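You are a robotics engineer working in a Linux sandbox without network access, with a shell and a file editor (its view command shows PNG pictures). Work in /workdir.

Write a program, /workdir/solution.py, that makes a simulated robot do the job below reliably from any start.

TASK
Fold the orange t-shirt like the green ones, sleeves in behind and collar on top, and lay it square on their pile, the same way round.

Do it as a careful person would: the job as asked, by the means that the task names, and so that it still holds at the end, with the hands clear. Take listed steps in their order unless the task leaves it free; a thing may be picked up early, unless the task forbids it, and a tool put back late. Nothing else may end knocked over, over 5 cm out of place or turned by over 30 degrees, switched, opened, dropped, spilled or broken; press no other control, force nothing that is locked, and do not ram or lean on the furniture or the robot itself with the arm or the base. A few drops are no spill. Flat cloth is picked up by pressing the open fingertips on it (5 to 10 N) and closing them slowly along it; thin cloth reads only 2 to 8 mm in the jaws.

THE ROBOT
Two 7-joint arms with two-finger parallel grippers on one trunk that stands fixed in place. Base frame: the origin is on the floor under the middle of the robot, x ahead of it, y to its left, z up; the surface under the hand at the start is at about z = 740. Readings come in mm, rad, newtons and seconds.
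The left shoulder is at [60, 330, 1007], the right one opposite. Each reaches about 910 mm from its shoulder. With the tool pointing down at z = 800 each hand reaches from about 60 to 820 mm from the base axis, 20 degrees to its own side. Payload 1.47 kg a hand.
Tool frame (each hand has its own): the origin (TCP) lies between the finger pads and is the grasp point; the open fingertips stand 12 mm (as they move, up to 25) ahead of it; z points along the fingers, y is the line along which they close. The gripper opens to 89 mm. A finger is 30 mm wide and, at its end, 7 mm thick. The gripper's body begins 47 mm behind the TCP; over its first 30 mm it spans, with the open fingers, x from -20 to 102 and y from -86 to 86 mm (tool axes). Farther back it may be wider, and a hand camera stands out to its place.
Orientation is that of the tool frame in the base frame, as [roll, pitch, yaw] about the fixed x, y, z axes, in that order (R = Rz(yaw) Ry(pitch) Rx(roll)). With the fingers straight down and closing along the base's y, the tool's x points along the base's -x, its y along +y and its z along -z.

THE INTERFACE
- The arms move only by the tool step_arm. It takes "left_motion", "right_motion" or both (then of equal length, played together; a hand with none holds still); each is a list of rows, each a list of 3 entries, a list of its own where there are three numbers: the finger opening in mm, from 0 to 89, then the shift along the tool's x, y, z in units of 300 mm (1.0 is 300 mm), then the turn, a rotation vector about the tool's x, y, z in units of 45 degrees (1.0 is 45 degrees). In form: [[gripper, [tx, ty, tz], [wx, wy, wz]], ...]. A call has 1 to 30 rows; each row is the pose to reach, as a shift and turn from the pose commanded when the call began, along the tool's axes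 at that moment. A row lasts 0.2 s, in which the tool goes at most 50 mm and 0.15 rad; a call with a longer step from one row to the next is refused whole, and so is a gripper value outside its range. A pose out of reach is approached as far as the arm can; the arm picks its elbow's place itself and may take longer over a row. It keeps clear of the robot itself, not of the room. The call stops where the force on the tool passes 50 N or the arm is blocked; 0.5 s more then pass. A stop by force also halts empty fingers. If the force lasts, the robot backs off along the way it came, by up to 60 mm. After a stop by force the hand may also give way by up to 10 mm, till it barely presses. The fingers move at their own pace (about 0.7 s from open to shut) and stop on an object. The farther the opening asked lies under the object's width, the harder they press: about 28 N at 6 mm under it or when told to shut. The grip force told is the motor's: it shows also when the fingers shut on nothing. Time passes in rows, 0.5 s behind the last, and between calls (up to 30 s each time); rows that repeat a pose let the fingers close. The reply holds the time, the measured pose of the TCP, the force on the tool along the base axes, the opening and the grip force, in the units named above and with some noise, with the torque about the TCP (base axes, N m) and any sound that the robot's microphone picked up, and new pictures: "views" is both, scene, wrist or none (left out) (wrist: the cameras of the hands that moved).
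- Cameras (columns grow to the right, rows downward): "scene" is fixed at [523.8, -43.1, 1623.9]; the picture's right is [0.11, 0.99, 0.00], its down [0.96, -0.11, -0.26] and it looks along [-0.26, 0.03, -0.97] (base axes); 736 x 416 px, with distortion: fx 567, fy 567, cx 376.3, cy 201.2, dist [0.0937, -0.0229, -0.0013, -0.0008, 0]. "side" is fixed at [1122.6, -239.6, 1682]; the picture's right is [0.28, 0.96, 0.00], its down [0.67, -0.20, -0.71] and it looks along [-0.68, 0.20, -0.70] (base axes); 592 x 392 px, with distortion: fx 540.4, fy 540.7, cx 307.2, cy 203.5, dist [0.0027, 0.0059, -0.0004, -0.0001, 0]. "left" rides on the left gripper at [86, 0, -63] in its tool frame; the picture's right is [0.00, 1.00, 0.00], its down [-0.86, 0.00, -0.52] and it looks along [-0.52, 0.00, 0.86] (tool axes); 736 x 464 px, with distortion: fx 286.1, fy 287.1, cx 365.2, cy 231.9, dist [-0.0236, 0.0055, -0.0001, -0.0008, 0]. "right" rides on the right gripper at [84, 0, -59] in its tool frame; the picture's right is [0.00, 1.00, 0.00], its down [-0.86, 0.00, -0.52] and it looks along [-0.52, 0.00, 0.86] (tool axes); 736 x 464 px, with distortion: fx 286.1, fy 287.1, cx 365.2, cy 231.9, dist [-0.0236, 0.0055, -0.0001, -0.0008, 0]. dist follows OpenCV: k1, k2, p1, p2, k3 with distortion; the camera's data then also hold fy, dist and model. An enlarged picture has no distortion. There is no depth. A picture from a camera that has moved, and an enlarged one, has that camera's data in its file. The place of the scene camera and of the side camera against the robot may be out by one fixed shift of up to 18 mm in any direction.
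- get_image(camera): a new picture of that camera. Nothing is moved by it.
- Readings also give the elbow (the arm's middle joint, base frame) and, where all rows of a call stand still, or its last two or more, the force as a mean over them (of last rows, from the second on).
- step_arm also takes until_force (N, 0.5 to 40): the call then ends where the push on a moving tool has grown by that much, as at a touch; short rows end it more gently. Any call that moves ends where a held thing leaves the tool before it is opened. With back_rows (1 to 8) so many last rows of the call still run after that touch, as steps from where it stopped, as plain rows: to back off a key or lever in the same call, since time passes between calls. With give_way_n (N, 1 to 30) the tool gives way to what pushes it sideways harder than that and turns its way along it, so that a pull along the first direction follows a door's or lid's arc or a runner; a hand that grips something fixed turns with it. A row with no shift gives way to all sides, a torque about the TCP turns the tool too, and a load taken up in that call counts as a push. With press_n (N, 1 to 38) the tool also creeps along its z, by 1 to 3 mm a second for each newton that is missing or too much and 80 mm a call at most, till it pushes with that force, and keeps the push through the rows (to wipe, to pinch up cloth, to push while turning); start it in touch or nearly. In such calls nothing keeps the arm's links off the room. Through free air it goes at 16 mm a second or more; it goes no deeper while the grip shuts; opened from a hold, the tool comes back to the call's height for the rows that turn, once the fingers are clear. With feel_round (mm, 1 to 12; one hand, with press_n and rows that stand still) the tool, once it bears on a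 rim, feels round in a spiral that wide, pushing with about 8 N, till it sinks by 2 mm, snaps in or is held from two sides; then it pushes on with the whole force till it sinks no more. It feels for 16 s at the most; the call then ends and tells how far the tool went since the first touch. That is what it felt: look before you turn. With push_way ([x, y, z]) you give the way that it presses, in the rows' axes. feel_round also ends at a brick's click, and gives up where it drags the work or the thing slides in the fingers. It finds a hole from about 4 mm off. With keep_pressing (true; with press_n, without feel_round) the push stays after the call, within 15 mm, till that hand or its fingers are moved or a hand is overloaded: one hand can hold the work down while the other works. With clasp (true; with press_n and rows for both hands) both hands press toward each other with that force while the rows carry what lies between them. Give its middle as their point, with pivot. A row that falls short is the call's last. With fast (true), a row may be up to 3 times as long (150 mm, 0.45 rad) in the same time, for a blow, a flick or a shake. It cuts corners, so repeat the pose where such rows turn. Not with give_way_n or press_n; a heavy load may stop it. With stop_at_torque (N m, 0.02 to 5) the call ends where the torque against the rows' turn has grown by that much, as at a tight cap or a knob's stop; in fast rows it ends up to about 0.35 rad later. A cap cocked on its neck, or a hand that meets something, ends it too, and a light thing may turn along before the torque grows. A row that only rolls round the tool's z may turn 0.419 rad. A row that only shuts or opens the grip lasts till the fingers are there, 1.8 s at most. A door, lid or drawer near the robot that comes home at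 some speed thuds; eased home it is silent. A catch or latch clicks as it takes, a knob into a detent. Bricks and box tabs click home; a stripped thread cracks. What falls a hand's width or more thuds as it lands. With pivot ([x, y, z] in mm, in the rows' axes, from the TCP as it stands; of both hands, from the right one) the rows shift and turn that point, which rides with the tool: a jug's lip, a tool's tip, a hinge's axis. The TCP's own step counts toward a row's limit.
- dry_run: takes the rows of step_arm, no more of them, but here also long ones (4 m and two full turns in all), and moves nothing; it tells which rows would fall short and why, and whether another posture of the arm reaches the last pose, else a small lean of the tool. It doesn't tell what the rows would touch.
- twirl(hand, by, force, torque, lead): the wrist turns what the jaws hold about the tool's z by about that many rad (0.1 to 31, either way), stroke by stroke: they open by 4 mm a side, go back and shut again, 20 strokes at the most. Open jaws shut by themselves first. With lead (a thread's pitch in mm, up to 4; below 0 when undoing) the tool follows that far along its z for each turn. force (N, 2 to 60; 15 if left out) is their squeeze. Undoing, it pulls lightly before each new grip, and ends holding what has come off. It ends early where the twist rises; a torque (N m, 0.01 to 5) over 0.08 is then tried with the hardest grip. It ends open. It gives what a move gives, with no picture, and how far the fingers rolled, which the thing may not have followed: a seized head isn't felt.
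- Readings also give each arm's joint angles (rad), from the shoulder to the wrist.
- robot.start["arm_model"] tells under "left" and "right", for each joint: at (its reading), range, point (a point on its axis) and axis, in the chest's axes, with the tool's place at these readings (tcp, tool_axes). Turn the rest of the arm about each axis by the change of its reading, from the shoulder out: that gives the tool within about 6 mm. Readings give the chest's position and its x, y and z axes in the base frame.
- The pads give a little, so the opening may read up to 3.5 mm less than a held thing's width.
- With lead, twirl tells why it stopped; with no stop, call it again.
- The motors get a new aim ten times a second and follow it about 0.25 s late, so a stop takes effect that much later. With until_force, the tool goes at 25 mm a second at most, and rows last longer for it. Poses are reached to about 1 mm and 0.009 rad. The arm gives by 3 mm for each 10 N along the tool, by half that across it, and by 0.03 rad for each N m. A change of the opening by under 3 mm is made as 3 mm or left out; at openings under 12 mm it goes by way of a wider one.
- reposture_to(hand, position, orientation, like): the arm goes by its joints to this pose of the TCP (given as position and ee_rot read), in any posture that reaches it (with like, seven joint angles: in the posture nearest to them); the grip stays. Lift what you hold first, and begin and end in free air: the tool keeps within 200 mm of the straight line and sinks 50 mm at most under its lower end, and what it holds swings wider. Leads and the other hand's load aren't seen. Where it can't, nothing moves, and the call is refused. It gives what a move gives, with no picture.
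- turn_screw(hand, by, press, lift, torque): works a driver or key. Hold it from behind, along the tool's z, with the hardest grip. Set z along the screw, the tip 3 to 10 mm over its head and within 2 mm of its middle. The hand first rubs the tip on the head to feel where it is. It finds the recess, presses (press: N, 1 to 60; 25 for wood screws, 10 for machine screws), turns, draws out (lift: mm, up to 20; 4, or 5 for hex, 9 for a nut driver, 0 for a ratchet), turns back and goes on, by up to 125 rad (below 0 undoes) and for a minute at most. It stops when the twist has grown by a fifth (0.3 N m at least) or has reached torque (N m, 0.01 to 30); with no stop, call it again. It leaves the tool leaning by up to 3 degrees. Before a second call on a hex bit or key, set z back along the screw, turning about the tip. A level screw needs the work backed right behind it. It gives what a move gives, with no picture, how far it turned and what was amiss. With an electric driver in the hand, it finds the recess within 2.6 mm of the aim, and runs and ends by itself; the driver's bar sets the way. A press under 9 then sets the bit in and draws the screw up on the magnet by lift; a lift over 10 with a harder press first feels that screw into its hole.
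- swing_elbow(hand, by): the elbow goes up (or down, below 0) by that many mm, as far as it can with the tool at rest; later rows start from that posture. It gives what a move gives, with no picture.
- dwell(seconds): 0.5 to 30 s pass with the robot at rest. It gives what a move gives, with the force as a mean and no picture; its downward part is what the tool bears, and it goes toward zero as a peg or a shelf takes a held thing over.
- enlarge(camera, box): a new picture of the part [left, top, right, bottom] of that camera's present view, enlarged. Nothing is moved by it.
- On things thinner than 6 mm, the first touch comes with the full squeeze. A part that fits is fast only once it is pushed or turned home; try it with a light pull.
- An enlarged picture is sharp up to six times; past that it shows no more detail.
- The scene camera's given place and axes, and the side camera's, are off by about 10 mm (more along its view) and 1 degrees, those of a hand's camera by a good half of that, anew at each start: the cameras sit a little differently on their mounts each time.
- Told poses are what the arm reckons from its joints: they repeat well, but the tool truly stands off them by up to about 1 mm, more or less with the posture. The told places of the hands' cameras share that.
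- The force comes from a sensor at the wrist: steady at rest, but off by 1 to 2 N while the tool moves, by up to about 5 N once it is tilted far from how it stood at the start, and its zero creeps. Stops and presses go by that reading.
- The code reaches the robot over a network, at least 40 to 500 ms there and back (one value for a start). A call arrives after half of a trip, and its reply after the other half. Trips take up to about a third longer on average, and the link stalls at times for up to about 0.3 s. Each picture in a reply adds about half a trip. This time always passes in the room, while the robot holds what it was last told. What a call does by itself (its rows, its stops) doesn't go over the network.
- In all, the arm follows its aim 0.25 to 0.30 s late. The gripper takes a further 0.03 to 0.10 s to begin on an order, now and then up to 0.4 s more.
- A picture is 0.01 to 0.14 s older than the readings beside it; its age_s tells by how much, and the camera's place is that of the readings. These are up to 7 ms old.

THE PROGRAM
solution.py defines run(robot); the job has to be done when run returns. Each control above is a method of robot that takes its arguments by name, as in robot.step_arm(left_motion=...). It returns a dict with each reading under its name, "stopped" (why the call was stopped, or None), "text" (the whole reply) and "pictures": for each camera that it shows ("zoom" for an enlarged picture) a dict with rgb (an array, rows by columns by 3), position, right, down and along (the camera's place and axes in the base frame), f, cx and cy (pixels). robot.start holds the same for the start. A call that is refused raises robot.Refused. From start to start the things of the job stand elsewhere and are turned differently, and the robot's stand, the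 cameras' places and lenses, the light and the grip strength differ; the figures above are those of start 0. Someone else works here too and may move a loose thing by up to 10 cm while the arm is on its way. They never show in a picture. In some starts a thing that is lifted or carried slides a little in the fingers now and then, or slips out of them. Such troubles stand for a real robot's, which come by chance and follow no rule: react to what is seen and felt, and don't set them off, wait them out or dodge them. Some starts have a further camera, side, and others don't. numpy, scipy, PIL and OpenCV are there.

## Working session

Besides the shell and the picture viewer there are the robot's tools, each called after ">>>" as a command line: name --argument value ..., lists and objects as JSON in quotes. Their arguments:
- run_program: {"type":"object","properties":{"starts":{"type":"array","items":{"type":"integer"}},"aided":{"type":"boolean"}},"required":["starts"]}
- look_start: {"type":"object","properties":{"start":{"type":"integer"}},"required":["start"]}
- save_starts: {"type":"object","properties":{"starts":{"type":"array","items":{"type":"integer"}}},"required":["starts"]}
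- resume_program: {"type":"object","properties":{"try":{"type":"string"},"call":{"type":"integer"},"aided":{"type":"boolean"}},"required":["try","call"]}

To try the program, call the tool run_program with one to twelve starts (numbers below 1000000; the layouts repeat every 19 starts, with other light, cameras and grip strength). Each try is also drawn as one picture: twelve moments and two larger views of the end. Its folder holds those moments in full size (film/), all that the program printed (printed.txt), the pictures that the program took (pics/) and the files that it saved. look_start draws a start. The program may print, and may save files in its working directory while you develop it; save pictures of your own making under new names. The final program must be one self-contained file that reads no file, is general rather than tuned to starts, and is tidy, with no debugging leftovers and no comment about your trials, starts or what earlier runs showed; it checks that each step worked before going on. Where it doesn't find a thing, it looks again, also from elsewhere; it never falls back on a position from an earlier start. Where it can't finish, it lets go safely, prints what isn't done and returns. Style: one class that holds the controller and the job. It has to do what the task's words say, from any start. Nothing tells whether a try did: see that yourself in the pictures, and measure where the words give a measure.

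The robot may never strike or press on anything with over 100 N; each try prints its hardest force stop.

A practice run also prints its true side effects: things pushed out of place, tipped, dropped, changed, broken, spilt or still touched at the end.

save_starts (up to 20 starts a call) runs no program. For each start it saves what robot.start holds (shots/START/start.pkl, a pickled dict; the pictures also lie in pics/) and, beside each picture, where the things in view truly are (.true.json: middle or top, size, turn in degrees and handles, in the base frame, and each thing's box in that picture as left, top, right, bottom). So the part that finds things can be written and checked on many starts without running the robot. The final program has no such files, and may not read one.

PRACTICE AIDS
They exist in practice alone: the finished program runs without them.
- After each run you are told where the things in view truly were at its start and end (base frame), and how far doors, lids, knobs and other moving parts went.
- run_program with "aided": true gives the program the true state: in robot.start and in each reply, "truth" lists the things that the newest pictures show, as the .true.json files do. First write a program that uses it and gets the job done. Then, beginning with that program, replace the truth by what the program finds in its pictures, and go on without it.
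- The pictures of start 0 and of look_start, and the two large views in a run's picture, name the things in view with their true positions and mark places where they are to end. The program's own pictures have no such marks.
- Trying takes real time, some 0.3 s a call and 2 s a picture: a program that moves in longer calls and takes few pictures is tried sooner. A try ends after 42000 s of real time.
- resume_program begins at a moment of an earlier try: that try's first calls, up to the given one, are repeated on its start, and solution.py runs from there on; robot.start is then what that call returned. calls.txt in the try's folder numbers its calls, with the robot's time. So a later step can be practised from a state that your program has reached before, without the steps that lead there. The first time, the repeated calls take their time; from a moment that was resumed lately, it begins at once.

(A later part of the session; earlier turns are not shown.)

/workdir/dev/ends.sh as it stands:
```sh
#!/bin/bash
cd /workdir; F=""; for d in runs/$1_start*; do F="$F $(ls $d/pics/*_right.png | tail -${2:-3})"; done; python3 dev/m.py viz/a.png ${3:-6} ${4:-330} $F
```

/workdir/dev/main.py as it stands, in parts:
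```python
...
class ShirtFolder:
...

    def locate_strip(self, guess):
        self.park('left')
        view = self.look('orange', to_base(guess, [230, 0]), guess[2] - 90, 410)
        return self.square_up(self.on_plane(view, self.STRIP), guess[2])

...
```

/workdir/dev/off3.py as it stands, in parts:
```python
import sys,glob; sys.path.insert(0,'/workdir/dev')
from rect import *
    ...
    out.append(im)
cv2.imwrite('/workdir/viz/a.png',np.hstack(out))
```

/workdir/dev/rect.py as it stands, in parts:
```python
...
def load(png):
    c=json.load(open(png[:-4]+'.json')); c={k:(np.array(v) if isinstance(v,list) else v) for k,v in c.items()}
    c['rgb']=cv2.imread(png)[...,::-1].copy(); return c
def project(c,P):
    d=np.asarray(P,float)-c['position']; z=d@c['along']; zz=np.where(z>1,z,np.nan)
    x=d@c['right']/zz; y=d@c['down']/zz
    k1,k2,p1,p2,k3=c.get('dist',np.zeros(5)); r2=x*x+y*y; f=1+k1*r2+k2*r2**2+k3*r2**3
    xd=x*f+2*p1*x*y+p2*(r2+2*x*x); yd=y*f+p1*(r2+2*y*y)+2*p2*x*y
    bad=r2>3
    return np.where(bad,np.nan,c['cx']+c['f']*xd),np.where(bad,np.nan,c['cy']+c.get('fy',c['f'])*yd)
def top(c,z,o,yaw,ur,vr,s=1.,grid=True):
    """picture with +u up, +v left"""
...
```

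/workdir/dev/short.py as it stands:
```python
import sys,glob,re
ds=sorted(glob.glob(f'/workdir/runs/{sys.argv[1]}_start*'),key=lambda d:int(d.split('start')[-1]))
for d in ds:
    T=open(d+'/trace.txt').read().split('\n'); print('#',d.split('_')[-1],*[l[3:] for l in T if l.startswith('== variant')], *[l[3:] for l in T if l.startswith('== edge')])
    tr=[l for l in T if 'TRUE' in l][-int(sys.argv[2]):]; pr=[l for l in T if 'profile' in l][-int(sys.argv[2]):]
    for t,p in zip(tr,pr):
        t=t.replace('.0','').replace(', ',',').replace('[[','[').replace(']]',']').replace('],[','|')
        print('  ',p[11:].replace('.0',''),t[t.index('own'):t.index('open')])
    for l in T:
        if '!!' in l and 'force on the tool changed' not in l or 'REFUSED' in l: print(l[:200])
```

```bash
cd /workdir && python3 dev/short.py 015 3 | sed 's/^   20:.*400:\([^ ]*\).*neck/ strip \1 neck/' | cut -c1-170; cat > dev/tops.py <<'E'
# usage: tops.py run idx... -> rectified final views (idx from the end of the right-camera pictures); 's-N' = strip
import sys,glob,re; sys.path.insert(0,'/workdir/dev')
from rect import *
from scipy.spatial.transform import Rotation
def nums(s): return [float(x) for x in re.findall(r'-?\d+\.?\d*(?:e-?\d+)?',s.replace('float64',''))]
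def fix(c,m):
    A=np.array([c[k] for k in('right','down','along')]).T; c['position']=c['position']+A@m[3:]; A=A@Rotation.from_rotvec(m[:3],degrees=True).as_matrix()
    c['right'],c['down'],c['along']=A.T; return c
R=[]
for d in sorted(glob.glob(f'/workdir/runs/{sys.argv[1]}_start*'),key=lambda d:int(d.split('start')[-1])):
    T=open(d+'/trace.txt').read().split('\n')
    m=np.array(nums([l for l in T if 'mount' in l][-1])); p=nums([l for l in T if l.startswith('   pile ')][-1])
    fs=sorted(glob.glob(d+'/pics/*_right.png')); col=[]
    for k in sys.argv[2:]:
        if k[0]=='s':
            st=nums([l for l in T if 'locate_strip' in l][-1])
            b=top(fix(load(fs[int(k[1:])]),m),748,st[:2],st[2],(-15,460),(-122,122),1,grid=False)
            for v in (-90,90,0): cv2.line(b,(122+v,0),(122+v,999),(255,0,0),1)
        else:
            b=top(fix(load(fs[int(k)]),m),p[5]+18,p[:2],p[2],(-25,250),(-122,122),1,grid=False)
            cv2.rectangle(b,(122-94,250-226),(122+94,250+3),(255,0,0),1)
        col.append(b)
    cv2.putText(col[0],d.split('start')[-1],(2,14),0,.5,(0,0,0),1)
    R.append(np.vstack(col))
if len(R)>6:
    while len(R)%2: R.append(R[0]*0)
    im=np.vstack([np.hstack(R[:len(R)//2]),np.hstack(R[len(R)//2:])]); im=cv2.resize(im,None,fx=.85,fy=.85,interpolation=cv2.INTER_AREA)
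else: im=np.hstack(R)
cv2.imwrite('/workdir/viz/a.png',im)
E
python3 dev/tops.py 015 -5 -3
```

```text
# start273 variant 12 0.5 20 20 24 pat 80 edge [98.7 81.5]
 strip 87/-83 neck [431.6  -0.6] top 762 
   25:86/-87 60:86/-90 100:93/-94 140:99/-101 170:94/-105 195:94/-93 u -10 228 own [164,56|191,-57|156,29|161,-45] neck [216.5  -3.3] top 823 
   25:85/-87 60:86/-90 100:91/-93 140:98/-98 170:91/-104 195:92/-92 u -10 228 own [164,56|191,-55|156,29|161,-45] neck [216.5  -3.3] top 823 
# start292 variant 22 0.5 20 20 24 pat 70 edge [89.2 86.5]
 strip 87/-82 neck [431.1   2.8] top 762 
   25:86/-87 60:88/-89 100:92/-91 140:96/-96 170:96/-97 195:94/-95 u -4 232 own [182,42|190,-45|153,29|172,-33] neck [223.6   5.1] top 818 
   25:86/-88 60:86/-88 100:89/-90 140:88/-88 170:89/-90 195:87/-87 u -4 231 own [184,41|190,-37|153,29|173,-31] neck [223.4   4.1] top 821 
# start311 variant 32 0.5 20 20 24 pat 60 edge [87.3 83.5]
 strip 88/-86 neck [428.6   0.1] top 763 
   25:92/-83 60:92/-87 100:96/-93 140:102/-95 170:102/-99 195:101/-100 u -5 230 own [178,32|175,-48|164,39|169,-34] neck [218.    2.7] top 816 
   25:92/-83 60:89/-85 100:90/-87 140:85/-83 170:85/-85 195:81/-87 u -8 232 own [179,31|176,-40|164,36|170,-32] neck [217.6   0.7] top 821 
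# start330 variant 22 0.9 20 20 24 pat 80 edge [85.8 81.7]
 strip 89/-86 neck [429.4   3.5] top 765 
   25:83/-83 60:86/-81 100:91/-84 140:95/-87 170:95/-87 195:95/-88 u -4 232 own [181,42|166,-22|167,14|172,-39] neck [223.8   4.7] top 823 
   25:83/-83 60:85/-82 100:90/-85 140:93/-85 170:93/-87 195:93/-88 u -4 232 own [181,42|166,-22|168,13|172,-39] neck [223.8   4.7] top 823 
# start349 variant 12 0.5 18 34 24 pat 70 edge [84.7 82.7]
 strip 86/-84 neck [433.1  -0.2] top 764 
   25:81/-84 60:88/-87 100:95/-92 140:100/-89 170:94/-95 195:94/-96 u -6 234 own [171,59|165,-41|145,43|181,-34] neck [224.8  -7.1] top 818 
   25:81/-85 60:87/-86 100:89/-88 140:94/-85 170:87/-85 195:88/-88 u -6 235 own [173,58|168,-36|147,41|181,-33] neck [225.8  -7.3] top 820 
   REFUSED reposture_to it found no way there; nothing moved
# start368 variant 22 0.5 18 34 24 pat 60 edge [85.1 82.9]
 strip 88/-84 neck [431.9  -1.1] top 762 
   25:84/-85 60:84/-88 100:85/-91 140:87/-95 170:90/-95 195:90/-95 u -5 233 own [149,12|160,-18|162,32|172,-38] neck [224.8  -0.9] top 818 
   25:84/-86 60:83/-87 100:83/-86 140:81/-84 170:80/-80 195:80/-84 u -5 233 own [149,12|161,-16|162,30|173,-38] neck [222.6  -1.5] top 821 
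# start387 variant 32 0.5 18 34 24 pat 80 edge [97.9 82.4]
 strip 88/-84 neck [431.7  -2.8] top 763 
   25:84/-82 60:87/-83 100:90/-84 140:94/-85 170:98/-85 195:95/-85 u -5 228 own [187,63|181,-32|143,27|180,-19] neck [219.2   0.5] top 823 
   25:84/-82 60:86/-83 100:89/-84 140:93/-84 170:94/-83 195:92/-85 u -5 229 own [185,58|181,-32|143,27|180,-19] neck [220.2   0.3] top 823 
# start406 variant 22 0.9 18 34 24 pat 70 edge [84.2 81.2]
 strip 86/-81 neck [430.8   1.2] top 765 
   25:82/-78 60:82/-81 100:86/-85 140:92/-86 170:94/-90 195:93/-89 u -7 229 own [168,28|165,-22|167,49|167,-49] neck [218.9  -1.4] top 821 
   25:81/-78 60:82/-82 100:85/-84 140:88/-83 170:90/-86 195:90/-88 u -7 229 own [168,28|165,-22|166,48|167,-50] neck [218.7  -2.3] top 821 
# start425 variant 12 0.5 5 38 24 pat 60 edge [84.9 84.7]
 strip 89/-85 neck [431.2  -0.6] top 763 
   25:81/-82 60:88/-88 100:95/-92 140:99/-97 170:100/-97 195:101/-98 u -14 231 own [156,23|137,-48|169,24|151,-42] neck [218.4  15.2] top 830 
   25:83/-82 60:86/-85 100:88/-87 140:82/-82 170:93/-80 195:93/-84 u -13 231 own [158,20|137,-45|171,21|151,-40] neck [221.9  12.4] top 829 
# start444 variant 22 0.5 5 38 24 pat 80 edge [81.4 84.5]
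 strip 90/-85 neck [430.5  -0.6] top 763 
   25:74/-85 60:84/-92 100:92/-96 140:101/-94 170:103/-93 195:104/-91 u -11 230 own [165,33|163,-60|142,5|183,-26] neck [222.1   4. ] top 823 
   25:75/-85 60:85/-91 100:92/-93 140:96/-92 170:98/-90 195:99/-89 u -11 230 own [166,33|163,-60|142,5|183,-26] neck [222.1   4. ] top 823 
# start463 variant 32 0.5 5 38 24 pat 70 edge [83.9 80.9]
 strip 87/-83 neck [433.  -0.] top 763 
   25:70/-80 60:75/-107 100:84/-103 140:92/-101 170:94/-107 195:95/-110 u -8 226 own [173,32|135,-60|213,-104|177,-32] neck [217.3 -11.1] top 835 
   25:72/-81 60:76/-105 100:82/-101 140:86/-92 170:86/-102 195:87/-105 u -8 227 own [173,31|133,-51|208,-107|178,-31] neck [216.3 -10.9] top 835 
# start482 variant 22 0.9 5 38 24 pat 60 edge [84.5 84.8]
 strip 87/-87 neck [433.1  -2.1] top 766 
   25:76/-78 60:83/-77 100:85/-75 140:91/-77 170:94/-76 195:95/-75 u -14 222 own [131,17|143,-9|126,-15|165,-38] neck [211.7   3.8] top 832 
   25:76/-77 60:82/-78 100:83/-74 140:78/-77 170:80/-74 195:79/-71 u -14 222 own [131,16|143,-8|126,-15|165,-36] neck [211.7   3.8] top 831 
```

View /workdir/viz/a.png

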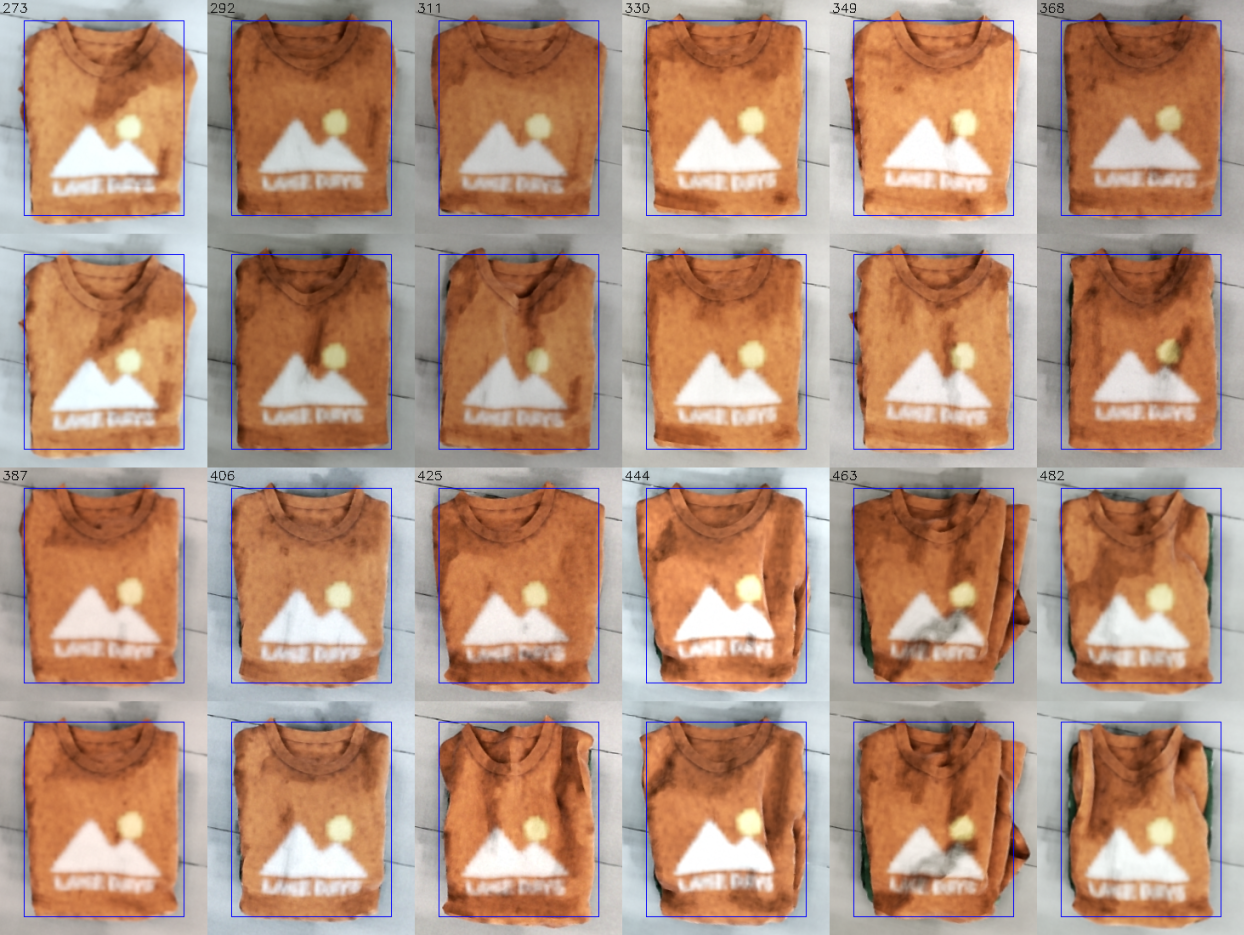

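```bash
cd /workdir && F=""; for s in 330 387 292; do F="$F $(ls runs/015_start$s/pics/*_right.png | tail -2)"; done; python3 - $F <<'E'
import sys,cv2,numpy as np
ims=[cv2.imread(f) for f in sys.argv[1:]]
rows=[np.hstack([cv2.resize(ims[k][190:360,220:520],(600,340),interpolation=cv2.INTER_CUBIC),cv2.resize(ims[k+1][170:400,190:540],(517,340),interpolation=cv2.INTER_CUBIC)])[::-1,::-1] for k in range(0,len(ims),2)]
cv2.imwrite('/workdir/viz/a.png',np.vstack(rows[:3]))
E
ls runs/015_start*/pics/*side.png 2>/dev/null | head; grep -h "^== edge" runs/015_start273/trace.txt; grep -B2 -A3 "== locate_half" runs/015_start273/trace.txt | cut -c1-250
```

```text
runs/015_start273/pics/000_side.png
runs/015_start292/pics/000_side.png
runs/015_start311/pics/000_side.png
runs/015_start330/pics/000_side.png
runs/015_start349/pics/000_side.png
runs/015_start368/pics/000_side.png
runs/015_start387/pics/000_side.png
runs/015_start406/pics/000_side.png
runs/015_start425/pics/000_side.png
runs/015_start444/pics/000_side.png
== edge [98.7 81.5]
   36 repost t=85.5 real=393 | l [ 400  430 1045] F[0 0 0] w88.4 g0 q[-0.6 -0.4  0.2  2.2  0.1  1.3 -1.2] | r [ 397  -28 1144] F[0 0 0] w88.4 g0 q[ 0.4 -0.3  0.3  1.9 -0.1  1.3  0.8]
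== register (array([241.5, -18.5,   1.3]), np.float64(1.0))
== locate_half_folded (array([241.5, -18.5,   1.3]), array([-0. , 99.7]))
   TRUE corners [[0.0, 165.0], [3.0, -98.0], [426.0, -82.0], [346.0, 251.0]] own [[0.0, 165.0], [-0.0, -32.0], [336.0, 68.0], [346.0, 251.0]] neck [432.7   4.4] top 758.0 open 0.79
== edge [98.7 81.5]
== easiest (35, 0)
```

View /workdir/viz/a.png

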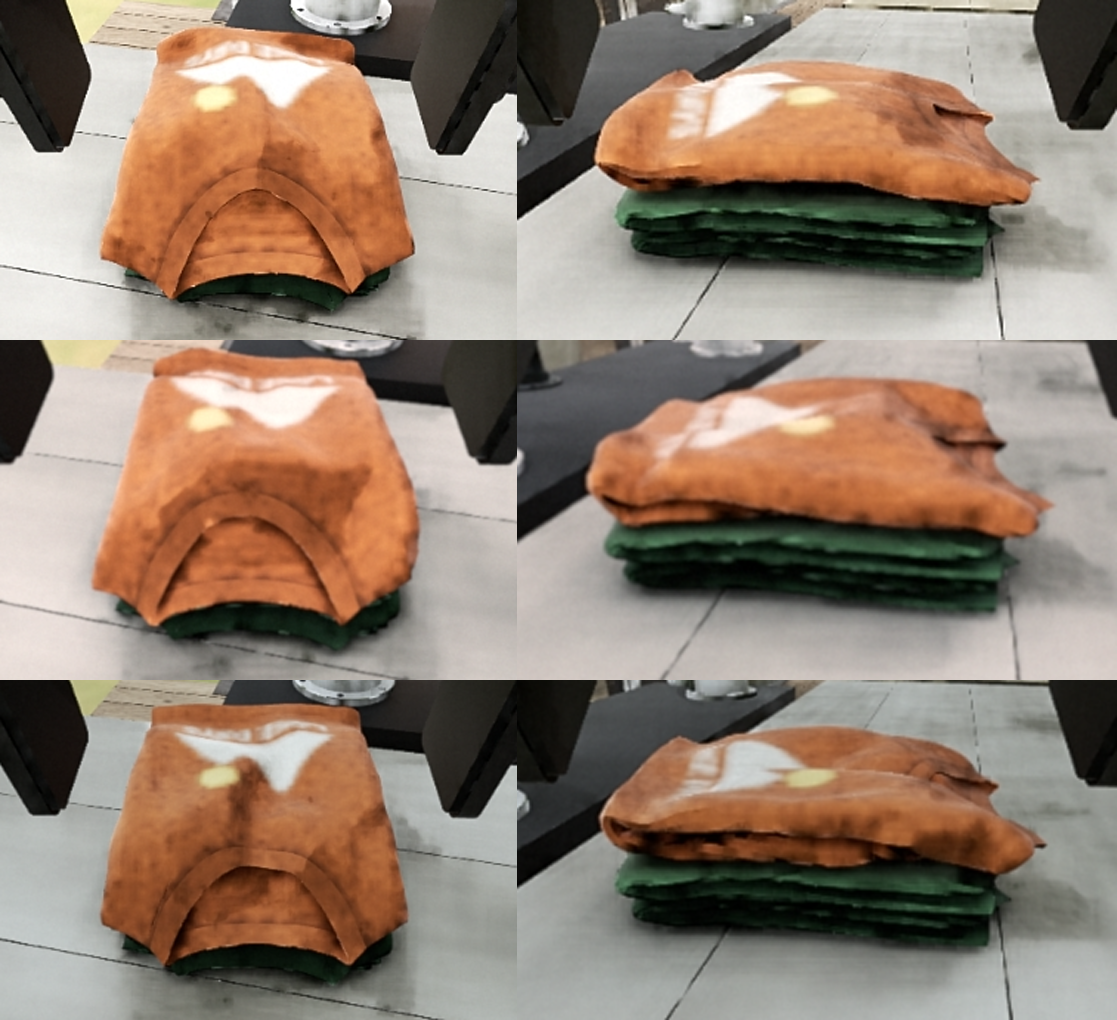

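```bash
cd /workdir && python3 dev/short.py 015 3 | grep '^   20:' | cut -c1-150; for d in runs/015_start*; do grep -A1 "== locate_half" $d/trace.txt | tail -1 | sed 's/\.0//g' | cut -c1-190; done; grep -B3 -A2 REFUSED runs/015_start349/trace.txt | cut -c1-200
```

```text
   20:93/-91 110:88/-88 200:86/-85 290:83/-84 350:86/-83 400:87/-83 u -3 447 own [-1,29|0,-22|341,71|343,-50] neck [431.6  -0.6] top 762 
   20:90/-88 110:88/-88 200:85/-88 290:83/-85 350:87/-83 400:87/-82 u -6 444 own [3,50|1,-14|341,76|342,-44] neck [431.1   2.8] top 762 
   20:88/-90 110:87/-87 200:86/-85 290:84/-85 350:83/-85 400:88/-86 u -8 443 own [-3,20|-2,-26|341,71|341,-53] neck [428.6   0.1] top 763 
   20:86/-89 110:87/-86 200:84/-86 290:84/-83 350:86/-83 400:89/-86 u -4 442 own [-0,25|3,-18|352,-1|341,-60] neck [429.4   3.5] top 765 
   20:85/-85 110:83/-84 200:83/-83 290:82/-83 350:85/-82 400:86/-84 u -4 446 own [3,21|3,-15|347,74|343,-53] neck [433.1  -0.2] top 764 
   20:86/-85 110:86/-85 200:85/-84 290:84/-84 350:87/-84 400:88/-84 u -6 443 own [3,23|4,-6|347,75|344,-47] neck [431.9  -1.1] top 762 
   20:91/-90 110:87/-88 200:85/-84 290:83/-84 350:85/-84 400:88/-84 u -5 443 own [3,32|2,-20|338,71|347,-45] neck [431.7  -2.8] top 763 
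   20:87/-85 110:86/-85 200:84/-85 290:82/-83 350:82/-81 400:86/-81 u -5 443 own [0,23|4,-19|346,76|343,-57] neck [430.8   1.2] top 765 
   20:89/-91 110:87/-87 200:87/-85 290:85/-85 350:86/-85 400:89/-85 u -4 443 own [-1,25|3,-25|345,68|342,-49] neck [431.2  -0.6] top 763 
   20:88/-87 110:86/-87 200:85/-86 290:85/-84 350:87/-82 400:90/-85 u -3 444 own [1,22|3,-22|345,72|344,-52] neck [430.5  -0.6] top 763 
   20:87/-83 110:85/-85 200:84/-86 290:82/-83 350:86/-82 400:87/-83 u -3 444 own [3,26|4,-13|348,76|346,-49] neck [433.  -0.] top 763 
   20:85/-88 110:86/-85 200:85/-86 290:83/-83 350:84/-84 400:87/-87 u -3 447 own [4,21|4,-23|348,66|347,-61] neck [433.1  -2.1] top 766 
   TRUE corners [[0, 165], [3, -98], [426, -82], [346, 251]] own [[0, 165], [-0, -32], [336, 68], [346, 251]] neck [432.7   4.4] top 758 open 0.79
   TRUE corners [[2, 164], [3, -89], [424, -85], [347, 251]] own [[2, 164], [1, -18], [342, 70], [347, 251]] neck [432.2   3.7] top 756 open 0.78
   TRUE corners [[-1, 164], [2, -86], [425, -84], [345, 252]] own [[-1, 164], [1, -18], [343, 70], [345, 252]] neck [432.3   2.9] top 759 open 0.78
   TRUE corners [[1, 164], [4, -83], [426, -83], [348, 251]] own [[1, 164], [4, -11], [346, 74], [348, 251]] neck [433.4   2.1] top 759 open 0.77
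   TRUE corners [[0, 167], [3, -86], [424, -84], [348, 252]] own [[0, 167], [1, -16], [342, 70], [348, 252]] neck [431.7   2.7] top 759 open 0.77
   TRUE corners [[3, 166], [3, -82], [427, -86], [349, 250]] own [[3, 166], [4, -6], [348, 73], [349, 250]] neck [434.5   0.4] top 759 open 0.77
   TRUE corners [[3, 166], [5, -96], [427, -83], [348, 250]] own [[3, 166], [0, -30], [336, 64], [348, 250]] neck [433.1   1.7] top 761 open 0.79
   TRUE corners [[1, 164], [6, -82], [426, -82], [348, 252]] own [[1, 164], [4, -12], [347, 73], [348, 252]] neck [434.9   4.9] top 758 open 0.77
   TRUE corners [[1, 166], [5, -86], [449, -54], [349, 252]] own [[1, 166], [3, -20], [344, 68], [349, 252]] neck [433.6  -1. ] top 766 open 0.77
   TRUE corners [[2, 164], [3, -79], [426, -85], [348, 250]] own [[2, 164], [5, -12], [346, 72], [348, 250]] neck [433.    0.4] top 760 open 0.77
   TRUE corners [[2, 167], [4, -80], [427, -82], [348, 251]] own [[2, 167], [5, -6], [344, 71], [348, 251]] neck [433.7   3.3] top 759 open 0.76
   TRUE corners [[3, 166], [3, -85], [429, -76], [349, 251]] own [[3, 166], [3, -19], [344, 67], [349, 251]] neck [433.9  -1.9] top 764 open 0.77
   64 step_a t=153.4 real=1247 | l [ 277 -293  950] F[-1  0  0] w30.0 g0 q[ 0.5  0.4  0.8  1.9 -0.8  0.4  0.4] | r [ 317 -495  949] F[0 0 0] w30.4 g0 q[-0.3 -0.2 -0.6  2.3  0.3  1.5  0.4]
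   65 step_a t=156.5 real=1249 | l [ 398  108 1043] F[-1  0  0] w30.0 g0 q[-1.4  0.9  2.2  2.3 -0.5  1.2 -0.6] | r [ 317 -495  949] F[ 0 -1  0] w30.4 g0 q[-0.3 -0.2 -0.6  2.3  0.3  1.5  0.4]
== stack None
   REFUSED reposture_to it found no way there; nothing moved
   66 step_a t=159.6 real=1251 | l [ 402  430 1046] F[0 0 0] w30.0 g0 q[-2.   0.9  2.2  2.2 -0.7  1.6 -0.4] | r [ 317 -495  949] F[0 0 0] w30.4 g0 q[-0.3 -0.2 -0.6  2.3  0.3  1.5  0.4]
   67 step_a t=160.9 real=1252 | l [ 402  430 1046] F[0 0 0] w30.0 g0 q[-2.   0.9  2.2  2.2 -0.7  1.6 -0.4] | r [ 317 -495  949] F[0 0 0] w88.8 g0 q[-0.3 -0.2 -0.6  2.3  0.3  1.5  0.4]
```

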